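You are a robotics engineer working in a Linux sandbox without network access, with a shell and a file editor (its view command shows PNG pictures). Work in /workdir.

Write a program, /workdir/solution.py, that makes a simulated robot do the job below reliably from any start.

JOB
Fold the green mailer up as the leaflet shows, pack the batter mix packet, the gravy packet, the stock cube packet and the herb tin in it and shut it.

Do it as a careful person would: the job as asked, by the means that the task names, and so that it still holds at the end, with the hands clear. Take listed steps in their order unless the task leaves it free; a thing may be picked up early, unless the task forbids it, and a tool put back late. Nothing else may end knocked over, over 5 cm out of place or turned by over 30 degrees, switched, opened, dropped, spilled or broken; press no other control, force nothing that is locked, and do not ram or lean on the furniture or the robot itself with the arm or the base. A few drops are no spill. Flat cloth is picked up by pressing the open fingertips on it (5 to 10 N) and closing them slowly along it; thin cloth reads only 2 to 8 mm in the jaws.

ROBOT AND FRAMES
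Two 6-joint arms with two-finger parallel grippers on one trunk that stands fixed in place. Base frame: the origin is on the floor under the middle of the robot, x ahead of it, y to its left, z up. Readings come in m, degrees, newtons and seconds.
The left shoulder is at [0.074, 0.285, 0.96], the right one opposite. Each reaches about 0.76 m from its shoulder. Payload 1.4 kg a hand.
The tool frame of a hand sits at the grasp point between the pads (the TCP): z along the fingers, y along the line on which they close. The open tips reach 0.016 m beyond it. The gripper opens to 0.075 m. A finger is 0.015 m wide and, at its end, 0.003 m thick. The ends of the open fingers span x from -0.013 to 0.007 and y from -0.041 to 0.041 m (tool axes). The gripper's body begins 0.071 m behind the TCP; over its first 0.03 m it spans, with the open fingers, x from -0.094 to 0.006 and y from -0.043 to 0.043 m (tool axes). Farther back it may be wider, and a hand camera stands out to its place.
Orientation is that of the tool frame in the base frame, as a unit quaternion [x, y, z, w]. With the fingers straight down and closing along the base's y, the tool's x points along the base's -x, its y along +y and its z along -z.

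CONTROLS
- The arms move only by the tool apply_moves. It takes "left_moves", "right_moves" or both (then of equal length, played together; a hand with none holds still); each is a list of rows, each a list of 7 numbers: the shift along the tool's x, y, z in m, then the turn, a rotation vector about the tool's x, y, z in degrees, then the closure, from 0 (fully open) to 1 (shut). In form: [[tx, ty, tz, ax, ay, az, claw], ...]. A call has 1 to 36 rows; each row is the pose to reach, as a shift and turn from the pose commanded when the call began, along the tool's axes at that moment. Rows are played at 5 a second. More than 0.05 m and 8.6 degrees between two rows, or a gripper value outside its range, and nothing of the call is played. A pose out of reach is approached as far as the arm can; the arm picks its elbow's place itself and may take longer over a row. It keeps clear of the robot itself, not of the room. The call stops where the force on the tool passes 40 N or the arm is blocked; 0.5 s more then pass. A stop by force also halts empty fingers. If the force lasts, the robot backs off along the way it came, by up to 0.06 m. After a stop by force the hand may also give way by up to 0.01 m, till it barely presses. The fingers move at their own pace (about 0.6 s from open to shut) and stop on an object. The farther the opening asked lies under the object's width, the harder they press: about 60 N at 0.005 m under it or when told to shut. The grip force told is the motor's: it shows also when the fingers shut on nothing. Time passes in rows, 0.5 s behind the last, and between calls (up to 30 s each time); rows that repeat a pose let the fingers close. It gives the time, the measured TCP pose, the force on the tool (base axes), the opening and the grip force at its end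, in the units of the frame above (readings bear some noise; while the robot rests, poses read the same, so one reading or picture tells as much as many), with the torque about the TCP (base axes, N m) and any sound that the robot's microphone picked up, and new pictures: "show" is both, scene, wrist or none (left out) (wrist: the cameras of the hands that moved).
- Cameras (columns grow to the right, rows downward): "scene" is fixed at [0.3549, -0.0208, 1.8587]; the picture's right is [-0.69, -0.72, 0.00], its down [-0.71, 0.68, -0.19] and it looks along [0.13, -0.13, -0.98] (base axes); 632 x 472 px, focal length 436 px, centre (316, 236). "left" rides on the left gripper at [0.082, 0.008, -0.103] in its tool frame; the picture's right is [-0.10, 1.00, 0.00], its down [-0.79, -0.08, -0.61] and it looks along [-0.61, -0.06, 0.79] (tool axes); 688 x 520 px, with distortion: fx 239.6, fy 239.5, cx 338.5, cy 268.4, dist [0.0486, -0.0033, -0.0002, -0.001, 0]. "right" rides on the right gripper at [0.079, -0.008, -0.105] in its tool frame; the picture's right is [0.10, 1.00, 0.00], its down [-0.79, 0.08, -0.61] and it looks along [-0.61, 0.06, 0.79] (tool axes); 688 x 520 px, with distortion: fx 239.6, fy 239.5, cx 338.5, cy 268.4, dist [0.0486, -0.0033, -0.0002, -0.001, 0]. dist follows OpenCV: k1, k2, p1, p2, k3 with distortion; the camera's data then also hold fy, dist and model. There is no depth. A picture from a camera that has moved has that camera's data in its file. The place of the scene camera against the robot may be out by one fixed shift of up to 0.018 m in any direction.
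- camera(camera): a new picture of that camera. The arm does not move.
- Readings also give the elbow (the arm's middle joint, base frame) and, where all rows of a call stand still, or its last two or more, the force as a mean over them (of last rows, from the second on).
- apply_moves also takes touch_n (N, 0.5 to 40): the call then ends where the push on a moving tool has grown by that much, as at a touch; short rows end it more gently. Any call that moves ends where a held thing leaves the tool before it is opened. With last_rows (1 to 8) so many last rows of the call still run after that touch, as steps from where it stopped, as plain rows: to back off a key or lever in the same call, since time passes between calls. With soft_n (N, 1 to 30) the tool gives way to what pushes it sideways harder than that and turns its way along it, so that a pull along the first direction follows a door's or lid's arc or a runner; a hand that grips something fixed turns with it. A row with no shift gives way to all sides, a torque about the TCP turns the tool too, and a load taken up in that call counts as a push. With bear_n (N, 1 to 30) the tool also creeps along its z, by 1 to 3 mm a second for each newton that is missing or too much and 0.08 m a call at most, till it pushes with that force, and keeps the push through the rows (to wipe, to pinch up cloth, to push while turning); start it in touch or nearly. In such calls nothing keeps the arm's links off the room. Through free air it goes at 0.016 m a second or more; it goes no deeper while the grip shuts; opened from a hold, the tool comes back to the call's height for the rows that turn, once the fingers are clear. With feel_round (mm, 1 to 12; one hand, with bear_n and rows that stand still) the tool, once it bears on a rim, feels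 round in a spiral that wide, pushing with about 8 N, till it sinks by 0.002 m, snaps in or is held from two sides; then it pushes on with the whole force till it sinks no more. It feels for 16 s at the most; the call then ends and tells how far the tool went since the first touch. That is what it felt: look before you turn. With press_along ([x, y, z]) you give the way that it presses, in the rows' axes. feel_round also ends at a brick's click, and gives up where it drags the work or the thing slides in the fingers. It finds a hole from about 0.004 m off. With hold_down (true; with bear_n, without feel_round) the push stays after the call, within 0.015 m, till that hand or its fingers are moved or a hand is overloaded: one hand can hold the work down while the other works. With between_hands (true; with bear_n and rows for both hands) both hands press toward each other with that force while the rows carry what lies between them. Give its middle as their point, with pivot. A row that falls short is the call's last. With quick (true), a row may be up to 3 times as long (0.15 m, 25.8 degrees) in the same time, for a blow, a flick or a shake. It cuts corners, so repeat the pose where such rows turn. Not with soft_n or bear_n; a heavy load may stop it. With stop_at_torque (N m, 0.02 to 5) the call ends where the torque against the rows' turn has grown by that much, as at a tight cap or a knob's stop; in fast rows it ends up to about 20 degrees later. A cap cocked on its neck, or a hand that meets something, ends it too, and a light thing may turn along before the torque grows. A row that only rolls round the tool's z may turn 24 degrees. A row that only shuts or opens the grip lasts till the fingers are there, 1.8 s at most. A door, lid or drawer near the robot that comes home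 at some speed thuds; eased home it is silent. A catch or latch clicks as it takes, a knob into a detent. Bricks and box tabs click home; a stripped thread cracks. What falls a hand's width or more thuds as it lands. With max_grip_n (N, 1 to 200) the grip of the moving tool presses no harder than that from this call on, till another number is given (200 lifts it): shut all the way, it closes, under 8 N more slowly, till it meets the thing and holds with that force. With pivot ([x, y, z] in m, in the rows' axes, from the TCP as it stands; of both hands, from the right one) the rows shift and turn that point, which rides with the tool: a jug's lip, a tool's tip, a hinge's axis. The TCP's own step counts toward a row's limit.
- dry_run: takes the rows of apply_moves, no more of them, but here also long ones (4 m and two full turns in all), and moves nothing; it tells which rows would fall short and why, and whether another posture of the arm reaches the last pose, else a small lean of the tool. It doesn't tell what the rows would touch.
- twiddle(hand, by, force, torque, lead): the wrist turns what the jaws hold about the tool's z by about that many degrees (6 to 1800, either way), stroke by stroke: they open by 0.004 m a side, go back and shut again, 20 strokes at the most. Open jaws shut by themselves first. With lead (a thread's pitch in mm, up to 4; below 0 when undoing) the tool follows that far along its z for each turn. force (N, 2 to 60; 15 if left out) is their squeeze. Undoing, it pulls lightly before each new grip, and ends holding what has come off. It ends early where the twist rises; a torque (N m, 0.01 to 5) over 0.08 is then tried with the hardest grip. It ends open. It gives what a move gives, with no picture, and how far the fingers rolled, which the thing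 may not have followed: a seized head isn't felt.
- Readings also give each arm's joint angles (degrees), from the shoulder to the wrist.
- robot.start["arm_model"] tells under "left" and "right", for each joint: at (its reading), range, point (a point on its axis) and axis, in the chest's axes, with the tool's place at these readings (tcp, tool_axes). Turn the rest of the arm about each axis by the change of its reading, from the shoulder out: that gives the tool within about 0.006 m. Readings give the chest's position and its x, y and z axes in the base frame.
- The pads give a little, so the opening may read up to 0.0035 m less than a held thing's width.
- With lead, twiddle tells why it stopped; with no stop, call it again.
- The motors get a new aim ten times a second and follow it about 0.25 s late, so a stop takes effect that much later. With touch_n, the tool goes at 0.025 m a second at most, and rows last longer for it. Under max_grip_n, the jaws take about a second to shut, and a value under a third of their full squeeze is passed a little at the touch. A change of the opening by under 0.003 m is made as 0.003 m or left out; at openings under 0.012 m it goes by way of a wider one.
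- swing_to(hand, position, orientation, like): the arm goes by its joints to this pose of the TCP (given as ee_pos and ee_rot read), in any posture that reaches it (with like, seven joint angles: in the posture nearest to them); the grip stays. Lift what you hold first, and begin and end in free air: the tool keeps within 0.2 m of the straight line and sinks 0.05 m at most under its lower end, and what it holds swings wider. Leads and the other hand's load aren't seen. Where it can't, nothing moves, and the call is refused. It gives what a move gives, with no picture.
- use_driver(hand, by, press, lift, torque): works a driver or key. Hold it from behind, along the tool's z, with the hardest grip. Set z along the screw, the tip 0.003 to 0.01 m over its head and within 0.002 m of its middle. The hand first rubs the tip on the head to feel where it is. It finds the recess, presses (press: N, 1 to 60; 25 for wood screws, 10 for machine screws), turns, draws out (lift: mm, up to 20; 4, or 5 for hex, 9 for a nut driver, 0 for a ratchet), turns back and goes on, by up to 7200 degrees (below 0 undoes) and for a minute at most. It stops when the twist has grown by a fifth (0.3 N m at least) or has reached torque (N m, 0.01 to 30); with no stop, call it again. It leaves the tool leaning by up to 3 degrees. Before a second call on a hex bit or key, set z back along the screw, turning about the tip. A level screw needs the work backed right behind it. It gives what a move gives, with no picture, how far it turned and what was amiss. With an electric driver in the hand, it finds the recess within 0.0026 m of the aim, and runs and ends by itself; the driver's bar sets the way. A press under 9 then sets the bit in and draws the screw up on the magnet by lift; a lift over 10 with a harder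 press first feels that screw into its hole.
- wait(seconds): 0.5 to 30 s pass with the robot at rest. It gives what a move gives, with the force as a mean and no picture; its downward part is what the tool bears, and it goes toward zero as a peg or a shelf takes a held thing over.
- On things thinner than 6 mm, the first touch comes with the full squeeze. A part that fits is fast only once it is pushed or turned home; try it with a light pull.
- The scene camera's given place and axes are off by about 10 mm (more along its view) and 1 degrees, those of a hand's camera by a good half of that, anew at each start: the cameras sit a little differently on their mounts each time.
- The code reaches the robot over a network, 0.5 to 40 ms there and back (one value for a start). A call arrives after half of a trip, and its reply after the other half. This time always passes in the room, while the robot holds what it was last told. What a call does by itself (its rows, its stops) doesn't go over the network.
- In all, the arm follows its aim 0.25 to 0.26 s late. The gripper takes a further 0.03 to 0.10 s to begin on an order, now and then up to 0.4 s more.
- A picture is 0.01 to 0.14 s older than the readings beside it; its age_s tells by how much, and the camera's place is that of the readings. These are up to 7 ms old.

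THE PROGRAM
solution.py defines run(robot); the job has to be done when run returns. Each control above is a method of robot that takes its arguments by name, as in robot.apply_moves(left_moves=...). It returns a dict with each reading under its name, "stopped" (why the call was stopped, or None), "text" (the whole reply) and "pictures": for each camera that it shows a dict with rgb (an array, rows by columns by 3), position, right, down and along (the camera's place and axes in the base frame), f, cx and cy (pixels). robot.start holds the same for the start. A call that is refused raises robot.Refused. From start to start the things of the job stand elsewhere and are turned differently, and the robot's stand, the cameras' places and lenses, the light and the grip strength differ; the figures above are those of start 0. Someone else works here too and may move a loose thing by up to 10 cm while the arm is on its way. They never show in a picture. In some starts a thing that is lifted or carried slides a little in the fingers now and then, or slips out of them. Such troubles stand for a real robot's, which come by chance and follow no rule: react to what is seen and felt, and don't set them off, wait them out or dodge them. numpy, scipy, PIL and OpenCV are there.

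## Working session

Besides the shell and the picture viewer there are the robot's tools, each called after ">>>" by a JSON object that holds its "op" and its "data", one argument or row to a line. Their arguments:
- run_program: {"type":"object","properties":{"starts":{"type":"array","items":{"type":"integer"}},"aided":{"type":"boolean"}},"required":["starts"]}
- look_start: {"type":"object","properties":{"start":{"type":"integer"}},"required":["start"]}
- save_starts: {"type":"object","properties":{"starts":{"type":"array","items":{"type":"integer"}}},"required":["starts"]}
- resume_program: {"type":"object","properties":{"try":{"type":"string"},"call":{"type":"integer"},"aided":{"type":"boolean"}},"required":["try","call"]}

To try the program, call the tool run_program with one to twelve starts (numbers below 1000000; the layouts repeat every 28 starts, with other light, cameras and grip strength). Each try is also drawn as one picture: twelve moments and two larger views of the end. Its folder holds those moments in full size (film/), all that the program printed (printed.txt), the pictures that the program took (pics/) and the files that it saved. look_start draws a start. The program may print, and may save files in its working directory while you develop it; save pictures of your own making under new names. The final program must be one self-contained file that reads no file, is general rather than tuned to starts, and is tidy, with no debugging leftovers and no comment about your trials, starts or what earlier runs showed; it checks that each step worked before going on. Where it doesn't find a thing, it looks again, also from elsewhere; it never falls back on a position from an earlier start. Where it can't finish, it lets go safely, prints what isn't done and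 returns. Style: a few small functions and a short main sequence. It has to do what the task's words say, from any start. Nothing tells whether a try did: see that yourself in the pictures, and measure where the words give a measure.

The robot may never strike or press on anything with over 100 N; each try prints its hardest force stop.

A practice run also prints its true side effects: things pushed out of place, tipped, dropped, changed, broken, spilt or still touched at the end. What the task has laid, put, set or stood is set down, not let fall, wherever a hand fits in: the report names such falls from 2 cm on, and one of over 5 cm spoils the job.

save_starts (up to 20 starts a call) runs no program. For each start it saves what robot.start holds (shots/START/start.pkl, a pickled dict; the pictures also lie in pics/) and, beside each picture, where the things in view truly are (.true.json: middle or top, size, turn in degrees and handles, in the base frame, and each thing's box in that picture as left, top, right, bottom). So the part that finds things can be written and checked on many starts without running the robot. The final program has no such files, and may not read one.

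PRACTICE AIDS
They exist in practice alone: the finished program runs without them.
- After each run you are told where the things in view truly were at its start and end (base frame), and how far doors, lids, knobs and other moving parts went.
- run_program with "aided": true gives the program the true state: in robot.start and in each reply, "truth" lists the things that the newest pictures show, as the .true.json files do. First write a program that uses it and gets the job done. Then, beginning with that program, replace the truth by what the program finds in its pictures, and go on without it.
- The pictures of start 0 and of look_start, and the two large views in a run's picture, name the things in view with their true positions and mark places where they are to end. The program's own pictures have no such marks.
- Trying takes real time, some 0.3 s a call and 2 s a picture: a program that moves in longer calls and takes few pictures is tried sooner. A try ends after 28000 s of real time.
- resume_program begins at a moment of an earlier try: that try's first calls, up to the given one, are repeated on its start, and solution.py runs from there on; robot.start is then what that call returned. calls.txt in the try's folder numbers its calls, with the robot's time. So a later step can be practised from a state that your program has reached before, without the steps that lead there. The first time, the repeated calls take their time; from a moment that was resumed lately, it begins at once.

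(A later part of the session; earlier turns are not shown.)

```bash
cd /workdir; head -c 29000 src/e_fold.py
```

```text
# ---------------------------------------------------------------- finding and placing the mailer

SQUARE_ON = -90.0
BEST_SPOT = vec(385, 180, TABLE)
SURVEY = (
    {'left': ((340, 370, 130), (-90, -90, 15)), 'right': ((350, -60, 130), (90, 90, 15))},
    {'left': ((330, 300, 150), (0, 0, 20)), 'right': ((330, -10, 140), (20, 60, 30))},
    {'left': ((390, 280, 120), (80, -90, 40)), 'right': ((390, 20, 120), (-40, 80, 42))},
)


def until(rig, done, action, *arguments):
    """Do something, with more effort each time, till new pictures show that it is done.

    A hand that the action leaves pressing goes on holding the mailer.
    """
    for effort in range(4):
        if done():
            return
        try:
            action(rig, *arguments, effort)
        except Stopped as stop:
            print(f'Stopped in {action.__name__}: {stop}')
            let_go(rig)
        look_it_over(rig)
    if not done():
        raise Unfinished(action.__name__.replace('_', ' ') + " didn't work")


def look_it_over(rig):
    for arm in rig.arms.values():
        if not arm.is_pressing():
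            arm.stand_back()
    rig.look()


def let_go(rig):
    for arm in rig.arms.values():
        if arm.is_pressing() or arm.crowding([arm.aim()]) > 200:
            arm.withdraw(min(arm.opening() + 27, FULL_GAP) * (arm.opening() > 1), 20 * UP - 70 * arm.aim().rot[:, 2])


def survey(rig):
    """Find the mailer, and look at it from several sides to learn the arms' errors."""
    rig.tracker.assume('place', [*BEST_SPOT[:2], SQUARE_ON], vec(20, 20, 5))
    rig.tracker.locate([View('scene', rig.reply['pictures']['scene'], rig.reply)], 260, 180)
    views = []
    for poses in SURVEY:
        for hand, (place, leaning) in poses.items():
            rig.arms[hand].travel(rig.local(Aim(vec(*place), lean(*leaning), 0)))
        views += rig.look()
    rig.spot = free_spot(rig.tracker, views)


def free_spot(tracker, views):
    """A place for the flat mailer in good reach of both arms and clear of what isn't bare table."""
    grid = np.array([(x, y, TABLE) for x in range(310, 740, 8) for y in range(-110, 420, 8)])
    votes = np.zeros(len(grid))
    for view in views:
        lens = tracker.lens(view)[0]
        seen = view.shows(lens, tracker.balls(view), grid) & (tracker.shape().distance(grid) > 10)
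        columns, rows = np.int32(view.pixels(lens, grid[seen])).T
        warmth = np.log(view.rgb[rows, columns] + 10.0) @ vec(1, 0, -1)
        if seen.any():
            votes[seen] += np.where(warmth < np.percentile(warmth, 65) - 0.22, 1, -1)
    taken = grid[votes > 0]
    spots = [BEST_SPOT + vec(x, y, 0) for x in range(-18, 1, 6) for y in range(0, 81, 8)]
    return min(spots, key=lambda spot: np.sum(Shape({}, spot, SQUARE_ON).distance(taken) < 28)
               + np.linalg.norm(spot - BEST_SPOT) / 6)


def on_spot(rig):
    origin, yaw = rig.tracker.frame()
    return np.linalg.norm(origin - rig.spot) < 16 and cos(yaw - SQUARE_ON) > cos(5)


def toward_spot(rig, share):
    """The shift and turn that take the mailer a share of the way to its spot."""
    yaw = rig.tracker.frame()[1]
    return share * rig.from_base(rig.spot), rz(share * atan(sin(SQUARE_ON - yaw), cos(SQUARE_ON - yaw)))


def reaching(arm, place):
    """Shut fingers at a place: upright near the shoulder, and leaning out farther from it."""
    distance, bearing = arm.from_shoulder(place)
    return Aim(place, lean(bearing, bearing, np.interp(distance, [420, 620], [0, 42])), 0)


def touch_down(rig, aims):
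    """Lower the fingertips onto the table. Gives the heights at which the arms feel it."""
    rig.move({arm: [shifted(aim, 14 * UP)] for arm, aim in aims.items()})
    rig.move({arm: [aim, Aim(force=-1.5 * UP)] for arm, aim in aims.items()}, step=5, track=2, most=1)
    return {arm: arm.felt_place()[2] for arm in aims}


def slide_blank(rig, effort):
    """Catch the flat blank between two fingertips in opposite notches, and slide it to its spot."""
    def at(arm, diagonal, clear, height, share=0):
        shift, rot = toward_spot(rig, share)
        return reaching(arm, shift + arm.side * rot @ vec(166 + clear, diagonal * (64 + clear), 0) + height * UP)

    arms, whole_way = rig.arms.values(), np.linspace(0, 1, 7)
    diagonal = min((-1, 1), key=lambda d: sum(arm.crowding([at(arm, d, 15, 40, share) for share in whole_way], False)
                                              for arm in arms))
    for arm in arms:
        arm.travel(at(arm, diagonal, 20, 80))
    rig.look()
    table = touch_down(rig, {arm: at(arm, diagonal, 20, 0) for arm in arms})
    squeeze = (2 + 0.5 * effort) * vec(1, diagonal, 0)
    rig.move({arm: [at(arm, diagonal, 0, table[arm])._replace(force=-0.7 * UP), Aim(force=-0.9 * UP - arm.side * squeeze)]
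              for arm in arms}, step=5, force_step=1, hold=0)
    rig.move({arm: [at(arm, diagonal, 0, table[arm], share) for share in whole_way] for arm in arms},
             step=8, track=3, most=2 + effort, hold=3)
    rig.move({arm: [at(arm, diagonal, 12, 4, 1)._replace(force=NO_FORCE)] for arm in arms}, step=8)
    rig.move({arm: [at(arm, diagonal, 15, 60, 1)] for arm in arms}, hold=0)
    rig.tracker.assume('place', [*rig.spot[:2], SQUARE_ON], vec(10, 10, 3))


def carry_to_spot(rig, effort):
    def carrying(held):
        return [Aim(shift + rot @ held.place + 2 * UP, rot @ held.rot, 0, NO_FORCE)
                for shift, rot in (toward_spot(rig, share) for share in (0, 0.5, 1))]

    arm = min(rig.arms.values(), key=lambda arm: arm.crowding(carrying(on_front(arm, 40, 90)), False) // 300)
    grip_front(arm, 40, 3)
    arm.move(*carrying(arm.aim()), step=10, turn_step=3, track=2, most=7 + effort, hold=3)
    rig.tracker.assume('place', [*rig.spot[:2], SQUARE_ON], vec(10, 10, 3))
    arm.withdraw(gap=30)


# ---------------------------------------------------------------- holding the mailer

def press_on(arm, aim, force):
    """Set the fingertips down on the card and keep pressing."""
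    arm.lead_with()
    arm.approach(shifted(aim, 40 * (UP - aim.rot[:, 2])))
    arm.move(Aim(aim.place + 10 * UP), step=15, track=3)
    arm.move(aim, Aim(force=-3 * UP), step=4, track=2, most=1.5)
    arm.move(Aim(force=-force * UP), force_step=4, hold=2, keep=True)


def on_front(arm, x, angle):
    inward = 90 + 90 * arm.side
    return Aim(Shape({'front': angle}).point('front', arm.side * x, -106.5), rx(90 - angle) @ lean(inward, inward, 31))


def grip_front(arm, x, force):
    """Take the front wall by its top, hold it upright and press it down."""
    arm.lead_with()
    arm.approach(shifted(on_front(arm, x, arm.rig.angle('front')), 75 * UP)._replace(gap=38))
    arm.move(on_front(arm, x, arm.rig.angle('front')), step=15, track=3)
    arm.grip(0, 50)
    arm.move(on_front(arm, x, 89)._replace(force=-force * UP), force_step=3)


def hold_floor(rig, place, rot, gap=0):
    if not rig.right.is_pressing():
        press_on(rig.right, Aim(vec(*place, CARD), rot, gap), 19)


def tip_up(arm, pivot, angle):
    """Lift the gripped front wall, so that the mailer tips about a line across it. Gives the aim that sets it down."""
    held, line = arm.aim(), vec(0, pivot, 0)
    arm.move(Aim(force=NO_FORCE), Aim(line + rx(-angle) @ (held.place - line), rx(-angle) @ held.rot),
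             step=12, force_step=5, track=4, hold=2)
    return held


# ---------------------------------------------------------------- the front and back walls

def expect_wall(rig, wall):
    """Folding a wall far over bends its ears back."""
    rig.expect(wall, 89)
    for hand in SIDE:
        rig.expect(f'{hand} {wall} ear', -28)


def hold_floor_for_front(rig):
    hold_floor(rig, (22, 33), lean(105, 178, 42))


def lift_front_edge(rig, effort):
    """Press on the flat wall's edge and draw it up by friction, while the other hand holds against that."""
    def lifting(angle):
        push = np.interp(angle, [25, 45, 66], [17.5 + 0.7 * effort, 11, 8])
        return Aim(edge + 61.5 * vec(0, 1 - cos(angle), sin(angle)),
                   force=vec(0, push, np.interp(angle, [0, 12, 66], [0, 2, -4])))

    def with_counter(aims):
        return {arm: aims, rig.right: [Aim(force=holding - aim.force[1] * vec(0, 0.68, 0.05)) for aim in aims]}

    hold_floor_for_front(rig)
    arm, holding = rig.left, rig.right.aim().force
    arm.lead_with(-FULL_GAP / 2)
    arm.approach(Aim(vec(-30, -140, 70), lean(0, 90, 8), FULL_GAP))
    edge = vec(-30, -128, touch_down(rig, {arm: Aim(vec(-30, -140, 0))})[arm])
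    rig.expect('front', 25)
    rig.move(with_counter([Aim(edge, force=vec(0, 3, -1.5)), lifting(0)]), step=4, hold=0)
    rig.move(with_counter([*map(lifting, np.linspace(6, 55, 8))]), step=4, force_step=3, hold=5)
    rig.move(with_counter([Aim(lifting(55).place - vec(0, 15, 20), force=NO_FORCE),
                           Aim(edge + vec(0, -18, 35), force=NO_FORCE)]), step=10, force_step=5, hold=0)
    arm.move(Aim(edge + vec(0, -10, 80)), hold=0)


def raise_front(rig, effort):
    """Get a finger under the lifted edge and push the wall far past upright, as it springs back."""
    def at(angle, clear=0.0):
        rot = lean(0, 45, np.interp(angle, [45, 135], [6, 25]))
        if angle > 85:
            return Aim(vec(-30, -66.5 - 54 * cos(angle - 2), 1.5 + 54 * sin(angle - 2)), rot, FULL_GAP, NO_FORCE)
        edge = vec(-30, -67.5 - clear - 65 * cos(angle), 1.5 + 65 * sin(angle))
        return Aim(edge + 12 * rot[:, 2], rot, FULL_GAP, NO_FORCE)

    def pushing(angle):
        way = angle + np.interp(angle, [15, 70], [45, 0])
        return at(angle)._replace(force=np.interp(angle, [30, 60, 100, 150], [8, 4, 3, 6]) * vec(0, sin(way), cos(way)))

    until(rig, lambda: rig.angle('front') > 16, lift_front_edge)
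    arm = rig.left
    hold_floor_for_front(rig)
    arm.lead_with(-FULL_GAP / 2)
    arm.approach(shifted(at(rig.angle('front'), 10), 55 * UP))
    start = min(rig.angle('front'), 85)
    arm.move(at(start, 10), step=12, track=3)
    arm.move(at(start)._replace(force=vec(0, 6, 0)), step=5)
    expect_wall(rig, 'front')
    arm.move(*map(pushing, np.linspace(start + 5, 151 + 2 * effort, 16)), step=10, track=2, most=5, hold=3)
    rig.wait(3)
    arm.move(*map(at, (130, 100, 85, 70)), Aim(at(70, 5).place + 50 * UP), step=15, force_step=4, hold=0)
    rig.right.withdraw()


def pinch_up_wing(rig, effort):
    """Stand one finger behind the flat left wing's crease, and prise its edge up with the other."""
    def tipped(angle):
        return turn([0, angle, 0]) @ lean(90, 90, 20)

    arm, press, squeeze = rig.left, 16 + 3 * effort, 11 + 2 * effort
    arm.lead_with(FULL_GAP / 2)
    arm.approach(Aim(vec(-161, 208, 60), tipped(-2), FULL_GAP))
    touch_down(rig, {arm: Aim(vec(-161, 208, 0))})
    arm.lead_with(-20)
    arm.move(Aim(force=-press * UP), force_step=4)
    arm.grip(0, squeeze)
    arm.lead_with(-arm.opening() / 2)
    arm.move(Aim(force=vec(0.35 * squeeze, 0, -press)), Aim(rot=tipped(48)), turn_step=2.5)
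    rig.expect('left wing', 20)
    arm.grip(FULL_GAP, rows=3)
    start = arm.aim().place
    arm.move(Aim(force=NO_FORCE), Aim(start + vec(-10, 0, 30), tipped(22)), Aim(start + 70 * UP, tipped(0)),
             force_step=5, hold=0)


def hold_floor_for_back(rig):
    hold_floor(rig, (40, -13), lean(130, 130, 32), 46)


def lift_lid(rig, effort):
    """Slip a finger under the lifted wing and swing the lid up once, so that it stays off the table."""
    def at(angle):
        bearing = np.interp(angle, [10, 50], [40, 15])
        return Aim(vec(-105, 66.5 + 145 * cos(angle), 3 + 145 * sin(angle)), lean(90 + bearing, bearing, 64))

    until(rig, lambda: rig.angle('left wing') > 14, pinch_up_wing)
    arm, rot = rig.left, at(0).rot
    hold_floor_for_back(rig)
    arm.lead_with(-np.sign(rot[2, 1]) * FULL_GAP / 2)
    arm.approach(Aim(vec(-165, 170, 70), rot, FULL_GAP))
    arm.move(Aim(vec(-165, 170, 22)))
    arm.move(Aim(vec(-160, 175, 4)), step=5, track=2, most=2)
    arm.move(Aim(vec(-108, 212, 4)), step=8, track=3, most=2)
    rig.expect('back', 25)
    arm.move(*map(at, range(6, 67 + 6 * effort, 6)), step=16, track=3)
    rig.wait(3)
    arm.move(at(50), at(35), at(20), Aim(at(20).place + vec(-80, -20, 0)), hold=0)


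def raise_back(rig, effort):
    """Reach under the lid and push it over toward the front wall, then press the back wall itself down."""
    def at(angle, x=-78, lever=120, press=0):
        bearing = np.interp(angle, [20, 60, 120], [25, 10, 0])
        return Aim(vec(x, 66.5 + lever * cos(angle), 3 + lever * sin(angle)),
                   lean(90 + bearing, bearing, np.interp(angle, [90, 130, 145], [58, 48, 28])), 0,
                   press * vec(0, 0.1, -1))

    def swing(start, end, **options):
        arm.move(*(at(angle, lever=np.interp(angle, [20, 65, 134], [120, 145, 105]))
                   for angle in np.linspace(start, end, 9)[1:]), **options)

    until(rig, lambda: on_spot(rig), carry_to_spot)
    until(rig, lambda: rig.angle('back') > 16, lift_lid)
    arm, start = rig.left, max(rig.angle('back') - 18, 6)
    hold_floor_for_back(rig)
    arm.approach(shifted(at(start, -180), 35 * UP))
    arm.move(at(start, -175), at(start), step=18, track=3)
    rig.expect('back', 60)
    swing(start, 103, step=18, track=3, hold=12)
    swing(103, 45)
    rig.right.withdraw()
    hold_floor(rig, (160, -25), lean(100, 180, 34))
    swing(45, 134, step=18, track=3)
    expect_wall(rig, 'back')
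    arm.move(at(137, -55, 82, 3), at(140, -35, 56, 6), at(151 + 2 * effort, -35, 54, 11),
             step=8, turn_step=6, track=2, most=5, hold=3)
    rig.wait(3)
    arm.move(at(130, -45, 60), at(100, -60, 80), at(75, -78, 100), Aim(at(72, -190).place + 20 * UP, lean(115, 25, 50)),
             force_step=4, hold=0)
    rig.right.withdraw()


# ---------------------------------------------------------------- ears and wings

FLAPS = {   # where a finger pushes each flap, and how the tool leans at first and at last
    'left front ear': ((-149, -90.5), lean(170, 0, 10), lean(170, 0, 10)),
    'right front ear': ((149, -90.5), lean(180, 180, 30), lean(180, 180, 30)),
    'left back ear': ((-149, 88), lean(110, 15, 42), lean(160, 90, 40)),
    'right back ear': ((149, 88), lean(90, 180, 42), lean(48, 115, 39)),
    'left wing': ((-136, 195), lean(110, 15, 38), lean(140, 80, 42)),
    'right wing': ((136, 195), lean(90, 180, 42), lean(55, 115, 42)),
}


def fold_flap(arm, name, effort):
    """Push a flap round its crease, far enough to spring back to a right angle."""
    rig, (spot, first_lean, last_lean) = arm.rig, FLAPS[name]

    def at(angle, clear=5):
        giving = {'lid': np.interp(angle, [0, 25, 90, 155], [0, 6, 0, -18])} if 'wing' in name else {}
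        shape = rig.shape({name: angle, **giving})
        place, crease = shape.point(name, *spot, -clear), shape.hinges[CREASES.index(name)][1]
        return Aim(place + crease * max(24 - place[2], 0) / crease[2],
                   blend(first_lean, last_lean, np.clip((angle - 25) / 115, 0, 1)), 0)

    start, top = rig.angle(name) - 18, (158 if 'wing' in name else 151) + 3 * effort
    arm.approach(shifted(at(start, 20), -70 * first_lean[:, 2]))
    arm.move(at(start, 20), step=20, hold=0)
    rig.expect(name, 90)
    arm.move(*map(at, np.linspace(start + 10, top, 12)), step=13, turn_step=8, track=2, hold=2)
    rig.wait(3)
    arm.move(*map(at, range(133, 84, -16)), step=20, turn_step=8, hold=0)
    arm.move(shifted(arm.aim(), 25 * UP - 55 * arm.aim().rot[:, 2]), hold=0)


def fold_flaps(rig, arm, names, effort):
    grip_front(arm.other, 80 if arm.side > 0 else 74, 9)
    arm.other.hold_fast()
    for name in names:
        if rig.angle(name) < 78:
            fold_flap(arm, name, effort)
    arm.other.withdraw(gap=30)


def fold_on_both_sides(rig, *flaps):
    for arm in (rig.right, rig.left):
        names = [f'{arm.hand} {flap}' for flap in flaps]
        until(rig, lambda: on_spot(rig), carry_to_spot)
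        until(rig, lambda: min(map(rig.angle, names)) >= 78, fold_flaps, arm, names)


# ---------------------------------------------------------------- the side walls

WALL_LEAN = 24


def wing_is_clear(arm):
    return arm.rig.shape().point(arm.hand + ' wing', arm.side * 140, 167)[1] > 66


def flatten_wing(rig, arm, effort):
    """Bend a wing back out of the side wall's way."""
    rot = {'left': lean(160, 75, 40), 'right': lean(48, 115, 40)}[arm.hand]
    hold_for_side(arm)
    arm.approach(Aim(arm.mirrored(150, 0, 165), rot, 0))
    rig.expect(arm.hand + ' wing', 0)
    arm.move(Aim(arm.mirrored(138, 30, 148)), Aim(arm.mirrored(138, 100 + 7 * effort, 148)), step=12, track=3)
    rig.wait(2)
    arm.move(Aim(arm.mirrored(140, 40, 150)), Aim(arm.mirrored(170, 0, 165)), hold=0)


def set_back(rig, arm, effort):
    """Push the lid by its wing till the back wall is just short of upright: its ears lie down, its wing keeps clear."""
    def at(angle, clear):
        place = rig.shape({'back': angle}).point(arm.hand + ' wing', arm.side * 130, 178, 3.5 - way * (13 + clear))
        return Aim(place, lean(90, 90 + 80 * arm.side, 42), 0)

    start, way = rig.angle('back'), 1 if wing_is_clear(arm) else -1
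    hold_for_side(arm)
    arm.approach(shifted(at(start, 13), arm.mirrored(60, -10, 30)))
    arm.move(at(start, 13), step=15, hold=0)
    rig.expect('back', 86)
    arm.move(at(86 + way * (1 + 2 * effort), 0), step=8, track=2, hold=3)
    arm.move(at(86, 10), shifted(at(86, 10), arm.mirrored(70, 0, 20)), hold=0)


def hold_for_side(arm):
    if not arm.other.is_pressing():
        grip_front(arm.other, 45, 14)
    arm.other.hold_fast()


SIDE_ROLLING = (   # the angles of the outer wall, top and inner wall; the jaws' tilt and gap; the force
    (30, 10, 8, 42, 0, 2), (45, 12, 9, 33, 0, 2), (60, 14, 9, 27, 15, 2.5), (75, 15, 10, 24, 30, 2.5),
    (90, 18, 10, 25, 42, 4), (90, 35, 10, 24, 54, 5), (90, 52, 10, 24, 59, 4), (90, 70, 10, 20, 64, 4),
    (90, 86, 10, 18, 66, 4), (90, 100, 10, 15, 66, 4), (90, 100, 25, 12, 63, 3), (90, 96, 42, 8, 58, 3),
    (90, 92, 60, 4, 46, 3))
SIDE_ROLLING_AGAIN = ((70, 65, 55, 33, 68, 2), (90, 85, 55, 16, 62, 3), (90, 100, 58, 8, 55, 3), (90, 92, 62, 4, 46, 3))


def pushing_side(arm, outer, top, inner, tilt, gap=0, force=0):
    """The jaws across a side wall, one finger pushing on its inner wall, the hand leaning clear of the lid."""
    shape, panel = Shape(side_folded(arm.hand, outer, top, inner)), arm.hand + ' inner'
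    rot = rx(np.interp(outer, [30, 75], [0, WALL_LEAN])) @ lean(90, 90 + 90 * arm.side, tilt)
    place = shape.point(panel, arm.side * 222, np.interp(outer, [30, 75], [-35, -12]), -2)
    return Aim(place - arm.side * gap / 2 * rot[:, 1], rot, gap, force * shape.inward(panel))


def expect_side(arm, *angles):
    for crease, angle in side_folded(arm.hand, *angles).items():
        arm.rig.tracker.assume(crease, angle, 4)
    arm.rig.unsure.append(arm.hand + ' outer')


def crease_side(rig, arm, effort):
    """Tip the mailer to get a finger under its flat side, and raise that part of the way."""
    under = pushing_side(arm, 4.5, 0, 0, 50)
    hold_for_side(arm)
    arm.approach(shifted(under, arm.mirrored(45, 0, 55)))
    arm.move(shifted(under, arm.mirrored(40, 0, 2)), step=15, track=3)
    held = tip_up(arm.other, 66.5, 19 + 2 * effort)
    arm.move(shifted(under, arm.mirrored(-4 * effort, 0, 0)), step=10, track=3, most=2)
    expect_side(arm, 38, 1, 1)
    rig.move({arm: [pushing_side(arm, 10, 4, 3, 50, 0, 2)], arm.other: [held]}, step=8, force_step=3)
    arm.move(*(pushing_side(arm, *row) for row in SIDE_ROLLING[:4]), step=10, turn_step=8, track=3, hold=4)
    arm.move(pushing_side(arm, 45, 0, 0, 35), Aim(arm.mirrored(250, -30, 85)), Aim(arm.mirrored(250, -30, 130)),
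             step=20, turn_step=8, force_step=4, hold=0)


def roll_side(rig, arm):
    """Push the side up by its inner wall and, if nothing is in its way, bend that over the ears between the jaws."""
    outer, top, inner = map(rig.angle, side_folded(arm.hand, 0, 0, 0))
    if top + inner < 40:
        rows, away = [(np.clip(outer - 14, 4.5, 28), 0, 0, 44), *SIDE_ROLLING], arm.mirrored(40, 0, 5)
    else:
        rows, away = [(outer - 5, top, inner, 45, FULL_GAP), *SIDE_ROLLING_AGAIN], arm.mirrored(30, 0, 30)
    path, rising = [pushing_side(arm, *row) for row in rows], sum(row[0] < 80 for row in rows)
    arm.approach(shifted(path[0], away + arm.mirrored(15, 0, 50)))
    arm.move(shifted(path[0], away), grip=15, hold=0)
    arm.move(*path[:rising], step=10, turn_step=8, track=2, hold=0)
    if np.linalg.norm(arm.felt_place() - arm.aim().place) > 16:
        arm.move(*path[rising - 2::-1], shifted(path[0], away), hold=0)
        return False
    expect_side(arm, 50, 55, 50)
    arm.move(*path[rising:], step=10, turn_step=8, track=2, hold=0)
    return True


def astride_wall(arm, height, tilt, gap):
    return Aim(arm.mirrored(103, -10, height), rx(WALL_LEAN) @ lean(90, 90 + 90 * arm.side, tilt), gap, NO_FORCE)


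def squeeze_side(arm):
    """Squeeze the doubled wall, rocking the jaws to ease its tabs over the floor. Tells whether it stays closed."""
    arm.move(astride_wall(arm, 28, -4, 32), step=4)
    for squeeze in (25, 25, 35, 45) if arm.felt_place()[2] < 48 else ():
        arm.grip(0, squeeze, rows=4)
        arm.move(astride_wall(arm, 30, 11, 0), astride_wall(arm, 30, -8, 0), turn_step=2.5, hold=2)
        arm.grip(arm.opening() + 7, rows=3)
        arm.move(astride_wall(arm, 36, -1, arm.gap), step=10, track=2)
        arm.grip(0, 8)
        if arm.opening() < 11.5:
            return arm.opening() > 6.5
    return False


def press_side_home(rig, arm):
    top = Aim(arm.mirrored(102, -5, 70), lean(180, 90 + 90 * arm.side, 20), 38)
    press_on(arm, top, 16)
    arm.withdraw()


def fold_side(rig, arm, effort):
    rig.listening_to = arm.hand
    if rig.angle(arm.hand + ' outer') > 82:
        return press_side_home(rig, arm)
    until(rig, lambda: rig.angle(arm.hand + ' wing') < 7, flatten_wing, arm)
    until(rig, lambda: rig.shape().point(arm.hand + ' inner', arm.side * 243, 0)[2] > 45, crease_side, arm)
    until(rig, lambda: rig.angle('back') > 83 and wing_is_clear(arm), set_back, arm)
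    hold_for_side(arm)
    if roll_side(rig, arm) and squeeze_side(arm):
        expect_side(arm, 90, 81, 98)
        if rig.clicks[arm.hand] < 2:
            arm.move(astride_wall(arm, 16, -5, 0), astride_wall(arm, 30, -1, 0), step=2)
        arm.withdraw(gap=38)
    else:
        arm.withdraw(FULL_GAP, arm.mirrored(50, 0, 75))


def side_is_home(rig, hand):
    return rig.angle(hand + ' outer') > 82 and rig.clicks[hand] >= 2


def fold_side_walls(rig):
    for arm in (rig.right, rig.left):
        until(rig, lambda: on_spot(rig), carry_to_spot)
        until(rig, lambda: side_is_home(rig, arm.hand), fold_side, arm)
        let_go(rig)
        look_it_over(rig)


# ---------------------------------------------------------------- the tuck flap and the lid

OVER_LID = lean(180, 0, 15)


def hold_right_wall(rig):
    press_on(rig.right, Aim(vec(105, 25, 68), lean(90, 175, 35), 0), 18)


def crease_tuck(rig, effort):
    """Take the tuck flap by its faces and twist it forward."""
    def at(angle, gap=0, press=4):
        lid = np.interp(angle, [40, 80], [0, -6])
        shape = Shape({'back': 90, 'lid': lid, 'tuck': angle - lid})
        return Aim(shape.point('tuck', 10, 274.7), rx(angle) @ OVER_LID, gap, -press * UP)

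    arm = rig.left
    hold_right_wall(rig)
    astride = at(8, 52, 0)
    arm.approach(shifted(astride, vec(-140, 0, 45)))
    arm.move(Aim(astride.place + vec(-70, 0, 15)), astride, step=16, track=3)
    arm.grip(0, 40)
    rig.expect('tuck', 46)
    arm.move(*map(at, np.linspace(18, 80 + 3 * effort, 6)), step=12, turn_step=6, track=3, hold=3)
    rig.wait(2)
    arm.move(at(55, 0, 0), turn_step=8, force_step=4)
    arm.withdraw(30, -65 * arm.aim().rot[:, 2])
    rig.right.withdraw()


def swing_lid_shut(rig, effort):
    """Fold the tuck flap under with one finger, carry the lid down with both in the jaws, and press it home."""
    def folding(angle, force=0.0, clear=3):
        shape = Shape({'back': 90, 'lid': np.interp(angle, [50, 85, 140], [upright, 3, 0]), 'tuck': angle})
        place = shape.point('tuck', 25, np.interp(angle, [50, 90], [292, 298.7]), -clear) + rx(5) @ vec(0, 32, 0)
        return Aim(place, rx(5) @ OVER_LID, 64, force * (shape.inward('tuck') - UP / 3))

    def carrying(angle, tilt, gap, force, inward=0):
        shape = Shape({'back': 90.5, 'lid': angle})
        return Aim(shape.point('lid', 25, 224.7, -2) - rx(tilt) @ vec(0, gap / 2, 0), rx(tilt) @ OVER_LID, gap,
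                   force * shape.inward('lid') - inward * rx(angle) @ UP)

    until(rig, lambda: rig.angle('tuck') > 35, crease_tuck)
    arm, start, upright = rig.left, rig.angle('tuck'), rig.angle('back') + rig.angle('lid') - 90
    hold_right_wall(rig)
    arm.approach(shifted(folding(start, 0, 22), 15 * UP))
    arm.move(folding(start, 0, 22), folding(start), step=10, track=3)
    rig.expect('lid', 90)
    rig.expect('tuck', 90)
    arm.move(*(folding(angle, np.interp(angle, [55, 90], [0, 5])) for angle in np.linspace(start + 20, 140, 6)),
             step=8, track=2)
    arm.move(carrying(2, 4, 38, 2, 5), step=4, hold=0, grip=40)
    arm.move(*(carrying(angle, max(4, angle - 28), 38, 3.5, 3) for angle in np.linspace(10, 62, 7)), step=12, hold=0)
    arm.move(carrying(74, 40, 38, 4, 2), carrying(78, 20, 40, 4), carrying(81, 0, 44, 4), carrying(83, -8, 60, 4),
             step=4, hold=0)
    arm.move(carrying(88, -4, 75, 6), carrying(90, 0, 75, 12), step=5, force_step=3, hold=3)
    arm.withdraw()
    rig.right.withdraw()


def shut_lid(rig):
    until(rig, lambda: rig.angle('back') + rig.angle('lid') > 170, swing_lid_shut)
```

```bash
cd /workdir; cat src/f_pack.py src/g_main.py; ls dev; cat dev/mk.sh; cat dev/brief.sh
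```

```text
# ---------------------------------------------------------------- finding the things to pack

Item = namedtuple('Item', 'name size pinkness warmth slot')
ITEMS = (
    Item('batter mix packet', (85, 48, 22), (-9, -0.12), (0.14, 9), (-36, -22)),
    Item('gravy packet', (75, 42, 21), (0.1, 0.38), (0.04, 9), (41, 33)),
    Item('stock cube packet', (70, 34, 19), (0.33, 9), (0.1, 9), (-43, 35)),
    Item('herb tin', (58, 40, 20), (-0.02, 9), (-9, -0.33), (49, -24)),
)
CELL = 1.5


def likeness(view, lens, item, plane, reach):
    """A map of a plane: 1 where the picture has the item's colour, and -1 where it hasn't."""
    cells = np.dstack(np.meshgrid(*(np.arange(-half, half + 0.1, CELL) for half in reach)))
    pixels = np.float32(view.pixels(lens, plane.place + cells @ plane.rot.T[:2]))
    unlettered = cv2.morphologyEx(cv2.remap(view.rgb, pixels, None, cv2.INTER_LINEAR), cv2.MORPH_OPEN,
                                  cv2.getStructuringElement(cv2.MORPH_ELLIPSE, (7, 7)))
    red, green, blue = cv2.split(np.log(unlettered + np.float32(15 + 0.23 * np.percentile(unlettered, 85))))
    margins = [np.minimum(tint - low, high - tint) for tint, (low, high) in
               ((red - 2 * green + blue, item.pinkness), (red - blue, item.warmth))]
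    return np.clip(np.minimum(*margins) / 0.04, -1, 1)


def stencil(item, yaw, eye):
    """Plus on the item's top and minus round it, leaving out where the eye sees its sides and their mirror image."""
    top = vec((1, 1), (-1, 1), (-1, -1), (1, -1)) * item.size[:2] / 2 @ rz(-yaw)[:2, :2]
    mirrored = top + np.clip((eye[:2] - top) * 2 * item.size[2] / (eye[2] + 2 * item.size[2]), -45, 45)
    on_top, outline = np.zeros((2, 141, 141), np.float32)
    for picture, corners in ((on_top, top), (outline, np.r_[top, mirrored])):
        cv2.fillConvexPoly(picture, cv2.convexHull(np.int32((corners / CELL + 70) * 16)), 1, shift=4)
    ring = cv2.dilate(outline, np.ones((11, 11))) - outline
    return (on_top / on_top.sum() - ring / ring.sum()) / 2


def find(rig, view, item, plane, reach):
    """The place and turn of the item's top, if the picture shows it within reach of a level plane's middle."""
    lens = rig.lens(view)
    for reach, yaws in ((reach, range(-90, 90, 10)), ((24, 24), range(-14, 15))):
        evidence, fits = likeness(view, lens, item, plane, vec(*reach) + 70 * CELL), []
        for yaw in yaws:
            weights = stencil(item, yaw, (lens.eye - plane.place) @ plane.rot)
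            _, score, _, cell = cv2.minMaxLoc(cv2.matchTemplate(evidence, weights, cv2.TM_CCORR))
            fits.append((score, yaw, cell))
        score, yaw, cell = max(fits)
        plane = Aim(plane.place + plane.rot[:, :2] @ (vec(*cell) * CELL - reach), plane.rot @ rz(yaw))
    return plane if score > 0.55 else None


LOOKOUTS = (((400, -130, 170), (60, 20, 15)), ((420, -280, 190), (0, 0, 0)), ((520, -200, 190), (20, 10, 35)),
            ((330, 0, 190), (50, 50, 15)), ((330, -420, 190), (-30, -30, 0)))


def search(rig, item, first=0):
    """Look for an item all over the table, from one place after another."""
    for place, leaning in LOOKOUTS[first:] + LOOKOUTS[:first]:
        rig.right.travel(rig.local(Aim(vec(*place), lean(*leaning), FULL_GAP)))
        for camera in ('right', 'scene'):
            top = find(rig, rig.view(camera), item, rig.local(Aim(vec(500, -60, 24), np.eye(3))), (300, 480))
            if top:
                return top
    raise Unfinished(f"the {item.name} isn't to be seen")


# ---------------------------------------------------------------- packing

EASY_REACH = 535


def astride_item(arm, place, rolls, crosswise, gap):
    """The jaws at a place, as near upright as the arm's reach and the room allow; None if it is out of reach."""
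    def cost(option):
        tilt, cross, aim = option
        by_mailer = (arm.crowding([aim]) - arm.crowding([aim], False)) * (gap > 0)
        return abs(tilt - 12) + 3 * abs(cross) + (by_mailer + arm.crowding([shifted(aim, 60 * UP)], False)) / 10

    def in_reach(option):
        return all(joint_room(arm.plain_joints(shifted(option[2], height * UP))) > 4 for height in (0, 60))

    options = [(tilt, cross, Aim(place, turn(heading(roll) * cross) @ lean(roll, roll, tilt), gap))
               for roll in rolls for cross in crosswise for tilt in range(-12, 37, 4)]
    return min(filter(in_reach, options), key=cost, default=[None])[-1]


def hooking(arm, item, top):
    """The shut fingers laid over an item's far edge."""
    yaw, (_, bearing) = atan(top.rot[1, 0], top.rot[0, 0]), arm.from_shoulder(top.place)
    quarters = round((bearing - yaw) / 90)
    away = np.clip(yaw + 90 * quarters, bearing - 15, bearing + 15)
    return Aim(top.place + heading(away) * (item.size[quarters % 2] / 2 + 11) - 5 * UP, lean(away + 85, away, 55), 0)


def taking(arm, item, top):
    """The open jaws astride an item or, if it is too far off for that, the shut ones behind it."""
    yaw = atan(top.rot[1, 0], top.rot[0, 0])
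    return (astride_item(arm, vec(*top.place[:2], 4), (yaw, yaw + 180), range(-8, 9, 4), item.size[1] + 17)
            or hooking(arm, item, top))


def close_in(rig, item, top):
    """Go over an item till the hand's camera shows it right below. Gives the aim that takes it."""
    for _ in range(4):
        aim = taking(rig.right, item, top)
        rig.right.travel(shifted(aim, 25 * UP - 40 * aim.rot[:, 2]))
        last, top = top, find(rig, rig.view('right'), item, top, (150, 150))
        if not top:
            break
        if np.linalg.norm(top.place - last.place) < 10 and abs(turn_between(last.rot, top.rot)[2]) < 8:
            return Aim(aim.place + top.place - last.place, top.rot @ last.rot.T @ aim.rot, aim.gap)
    raise Stopped(f"the {item.name} isn't where it was seen")


def lower(arm, aim):
    """Go down along the fingers till they touch, or what they hold does. Gives their height."""
    arm.move(shifted(aim, 10 * UP - 28 * aim.rot[:, 2]), step=15, track=2, hold=3)
    arm.move(aim, Aim(force=-UP), step=6, track=2, most=1)
    return arm.felt_place()[2]


def draw_nearer(arm, aim):
    way = min(arm.from_shoulder(aim.place)[0] - EASY_REACH, 90) * unit(aim.rot[:, 2] * [-1, -1, 0])
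    lower(arm, aim)
    arm.move(Aim(force=-2.5 * UP), Aim(aim.place + way), step=8, track=3, most=2)
    arm.withdraw()


def pick_up(arm, item, aim):
    """Take an item by its sides. If the jaws stay too wide, they hold the tray's rim too, and go again above that."""
    height = lower(arm, aim)
    if height > 19:
        raise Stopped(f"the fingers don't get down beside the {item.name}")
    arm.move(Aim(vec(*aim.place[:2], height + 2), force=NO_FORCE), keep=True)
    arm.grip(0, 12)
    if arm.opening() > item.size[1] + 2:
        arm.grip(aim.gap, rows=3)
        arm.move(Aim(vec(*aim.place[:2], min(height + 11, 19))), track=2, hold=3)
        arm.grip(0)
    if not item.size[2] - 5 < arm.opening() < item.size[1] + 3:
        raise Stopped(f'the jaws missed the {item.name}')
    arm.rig.taken.add(item.name)
    arm.move(shifted(arm.aim(), 55 * UP), step=15)


def set_down(arm, aim):
    lower(arm, aim)
    arm.withdraw(arm.opening() + 10, -100 * aim.rot[:, 2])


def set_in(arm, item):
    """Carry an item to its slot and set it down, the hand leaning away from the lid."""
    slot = vec(*item.slot, CARD + 1)
    aim = astride_item(arm, slot, [180], [-14 * (slot[1] > 0)], 0) or Aim(slot, lean(180, 150, 30), 0)
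    for go, goal in ((arm.travel, Aim(vec(190, 0, 95), aim.rot, 0)), (arm.approach, shifted(aim, -98 * aim.rot[:, 2])),
                     (lambda aim: set_down(arm, aim), aim)):
        if arm.opening() < 10:
            raise Stopped(f'the {item.name} slipped out')
        go(goal)


def pack_item(rig, item, effort):
    arm = rig.right
    for _ in range(4):
        aim = close_in(rig, item, search(rig, item, effort))
        if aim.gap:
            break
        draw_nearer(arm, aim)
    else:
        raise Stopped(f'the {item.name} is out of reach')
    pick_up(arm, item, aim)
    try:
        set_in(arm, item)
    except Stopped:
        if arm.gap == 0 and arm.opening() > 10:
            arm.travel(Aim(aim.place + 60 * UP, aim.rot, 0))
            set_down(arm, aim._replace(gap=0))
        raise


def is_packed(rig, item):
    if item.name not in rig.taken:
        return False
    rig.right.travel(Aim(vec(10, -10, 115), lean(180, 175, 14), FULL_GAP))
    view = rig.view('right')
    inside = likeness(view, rig.lens(view), item, Aim(24 * UP, np.eye(3)), (96, 63))
    return np.sum(inside > 0) * CELL ** 2 > 0.35 * item.size[0] * item.size[1]


def pack(rig):
    """Bring the mailer within the right hand's reach, and pack first what is easy to reach."""
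    def remoteness(item):
        aim = taking(rig.right, item, search(rig, item))
        return 0 if aim.gap else rig.right.from_shoulder(aim.place)[0]

    folding_spot, rig.spot = rig.spot, rig.spot - vec(0, 130, 0)
    for item in sorted(ITEMS, key=remoteness):
        until(rig, lambda: on_spot(rig), carry_to_spot)
        until(rig, lambda: is_packed(rig, item), pack_item, item)
    rig.spot = folding_spot


# ---------------------------------------------------------------- the job

STEPS = (
    ('find the mailer', survey),
    ('lay it within reach', lambda rig: until(rig, lambda: on_spot(rig), slide_blank)),
    ('fold the front wall', lambda rig: until(rig, lambda: rig.angle('front') > 84, raise_front)),
    ('fold the back wall', lambda rig: until(rig, lambda: rig.angle('back') > 82, raise_back)),
    ('fold the ears in', lambda rig: fold_on_both_sides(rig, 'front ear', 'back ear')),
    ('fold the side walls', fold_side_walls),
    ('pack the packets and the tin', pack),
    ("fold the lid's wings", lambda rig: fold_on_both_sides(rig, 'wing')),
    ('fold the tuck flap and shut the lid', shut_lid),
)


def run(robot):
    rig = Rig(robot)
    for number, (_, step) in enumerate(STEPS):
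        try:
            step(rig)
        except (Unfinished, Stopped, robot.Refused) as trouble:
            print(f'Gave up ({trouble}). Not done:', '; '.join(name for name, _ in STEPS[number:]))
            let_go(rig)
            return
    print('The mailer is folded, packed and shut.')
__pycache__
best.pkl
boxm.py
brief.sh
build.sh
cam.py
capfit.py
caps.pkl
col.py
core.py
dry.pkl
ed.py
errfit.py
findtest.py
fit0.py
items.py
jl.py
kin.py
layouts.pkl
lib.py
loctest.py
mk.sh
mock.py
mock2.py
mont.py
ops.py
pk.txt
plan.py
poses.pkl
refine.py
relook.py
sh2.sh
sh3.sh
show.sh
snaps.py
st.py
sum.sh
tints.pkl
vis.py
wrap.py
# usage: bash dev/mk.sh ["python lines"]  -> development solution.py
cd /workdir; cat src/[a-z]_*.py > dev/core.py; cat dev/core.py dev/wrap.py > solution.py; echo "$1" >> solution.py
# usage: brief.sh RUN -> one line of checkpoints for each start, and the warnings
for d in /workdir/runs/$1_start*; do echo "--- $(basename $d)"; grep -E "^==|^EXC|   !#" $d/log.txt | grep -v STEP | sed -E 's/ t=[0-9]+ real=[0-9]+//; s/^== //; s/ 0$//; s/^ +//; s/out of reach, approached as fa?r?/OOR/; s/ right/ R/; s/ left/ L/' | cut -c1-${2:-70} | tr '\n' '|'; echo; done
```

```bash
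cd /workdir; cat dev/tail.py 2>/dev/null || ls dev; cat dev/st.py dev/ed.py dev/vis.py dev/snaps.py dev/pk.txt
```

```text
__pycache__
best.pkl
boxm.py
brief.sh
build.sh
cam.py
capfit.py
caps.pkl
col.py
core.py
dry.pkl
ed.py
errfit.py
findtest.py
fit0.py
items.py
jl.py
kin.py
layouts.pkl
lib.py
loctest.py
mk.sh
mock.py
mock2.py
mont.py
ops.py
pk.txt
plan.py
poses.pkl
refine.py
relook.py
sh2.sh
sh3.sh
show.sh
snaps.py
st.py
sum.sh
tints.pkl
vis.py
wrap.py
"""load a checkpoint offline: from st import *; rig=at('101_start9',427)"""
import sys,os,pickle,importlib.util,numpy as np
sp=importlib.util.spec_from_file_location('sol','/workdir/solution.py'); S=importlib.util.module_from_spec(sp); sp.loader.exec_module(S)
np.set_printoptions(precision=1,suppress=True,linewidth=150)
def at(run,n):
    p=f'/workdir/runs/{run}/st/{n}.pkl'
    class R: start=pickle.load(open(p,'rb'))[0]['reply']
    rig=S.Rig(R); S._load(rig,p); return rig
"""tiny edit helper: from ed import *; R('e_fold','old','new')"""
import glob
def path(k): return glob.glob(f'/workdir/src/{k}*.py')[0] if '/' not in k else k
def R(k,*pairs):
    p=path(k); s=open(p).read()
    for a,b in zip(pairs[::2],pairs[1::2]):
        if s.count(a)!=1: print('!! count',s.count(a),repr(a[:70]))
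        s=s.replace(a,b)
    open(p,'w').write(s)
def D(k,start,end,new):
    "replace from start up to (not including) end"
    p=path(k); s=open(p).read(); a=s.index(start); b=s.index(end,a+1) if end else len(s); open(p,'w').write(s[:a]+new+s[b:])
import sys,pickle,json,time,glob,os; sys.path.insert(0,'/workdir/dev')
from core import *
from PIL import Image
np.set_printoptions(precision=2,suppress=True,linewidth=220)
TRUE={'front':'front wall','back':'back wall','lid':'lid','tuck':'tuck flap'}
for h in SIDE: TRUE.update({f'{h} front ear':f'{h} front ear',f'{h} back ear':f'{h} back ear',f'{h} wing':f'{h} lid wing',f'{h} outer':f'{h} outer wall',f'{h} top':f'{h} wall top',f'{h} inner':f'{h} inner wall'})
AB={'front':'F','back':'B','lid':'Lid','tuck':'Tk'}
for h in SIDE: AB.update({f'{h} {n}':h[0].upper()+a for n,a in(('front ear','Fe'),('back ear','Be'),('wing','W'),('outer','O'),('top','T'),('inner','I'))})
def overlay(T,v):
    im=np.ascontiguousarray(v.rgb.copy()); lens=T.lens(v)[0]; E=v.edges(lens,T.shape(),T.balls(v)); st,S=v.edge_strength(lens,E,2)
    for u,o,s in zip(v.pixels(lens,E.points),E.open,S.max(axis=1,initial=0)):
        cv2.circle(im,(int(u[0]*16),int(u[1]*16)),18,((255,255,0) if o else (0,255,255)) if s>.035 else (255,0,255),-1,cv2.LINE_AA,4)
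    return im if v.camera=='scene' else im[::-1,::-1]
def sheet(ims,name,cols=2,sc=1):
    ims=[cv2.resize(np.ascontiguousarray(i),None,fx=sc,fy=sc,interpolation=cv2.INTER_AREA) for i in ims]
    h,w=max(i.shape[0] for i in ims),max(i.shape[1] for i in ims); W=np.zeros((h*((len(ims)+cols-1)//cols),w*cols,3),np.uint8)
    for k,i in enumerate(ims): W[h*(k//cols):h*(k//cols)+i.shape[0],w*(k%cols):w*(k%cols)+i.shape[1]]=i
    Image.fromarray(W).save(f'/workdir/view/{name}.png')
def tip_in_box(T,h,q):
    P=posture(h,q+T.joint_errors(h,q)); o,yaw=T.frame(); return rz(-yaw)@(P.tcp+P.rot@FINGERTIP-o)
def load(run,n):
    "views, tracker (before the update), unsure, touched, true angles, truth"
    packed,td,unsure,touched,truth=pickle.load(open(glob.glob(f'/workdir/runs/{run}/v/{n}.pkl')[0],'rb')); views=[]
    for p in packed:
        v=View.__new__(View); v.__dict__.update(p); v.given=Lens(*p['given']); v.rgb=cv2.imdecode(p['rgb'],1); v.green=greenness(v.rgb); views.append(v)
    T=Tracker(); T.__dict__.update(td)
    return views,T,unsure,touched,{k:truth[n]['now'] for k,n in TRUE.items() if n in truth},truth
import sys,glob,cv2; from vis import sheet
fs=[f for p in sys.argv[2:] for f in sorted(glob.glob(f'/workdir/runs/{sys.argv[1]}*/snap_{p}.png'))]; print(fs)
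sheet([cv2.imread(f)[...,::-1] for f in fs],'snaps',cols=2 if len(fs)>1 else 1)
def _pk(rig):
    global on_spot
    on_spot=lambda rig:True
    pack(rig)
STEPS=STEPS[:3]+(('pack',_pk),)
STOP=r'front.* [2]$'
```

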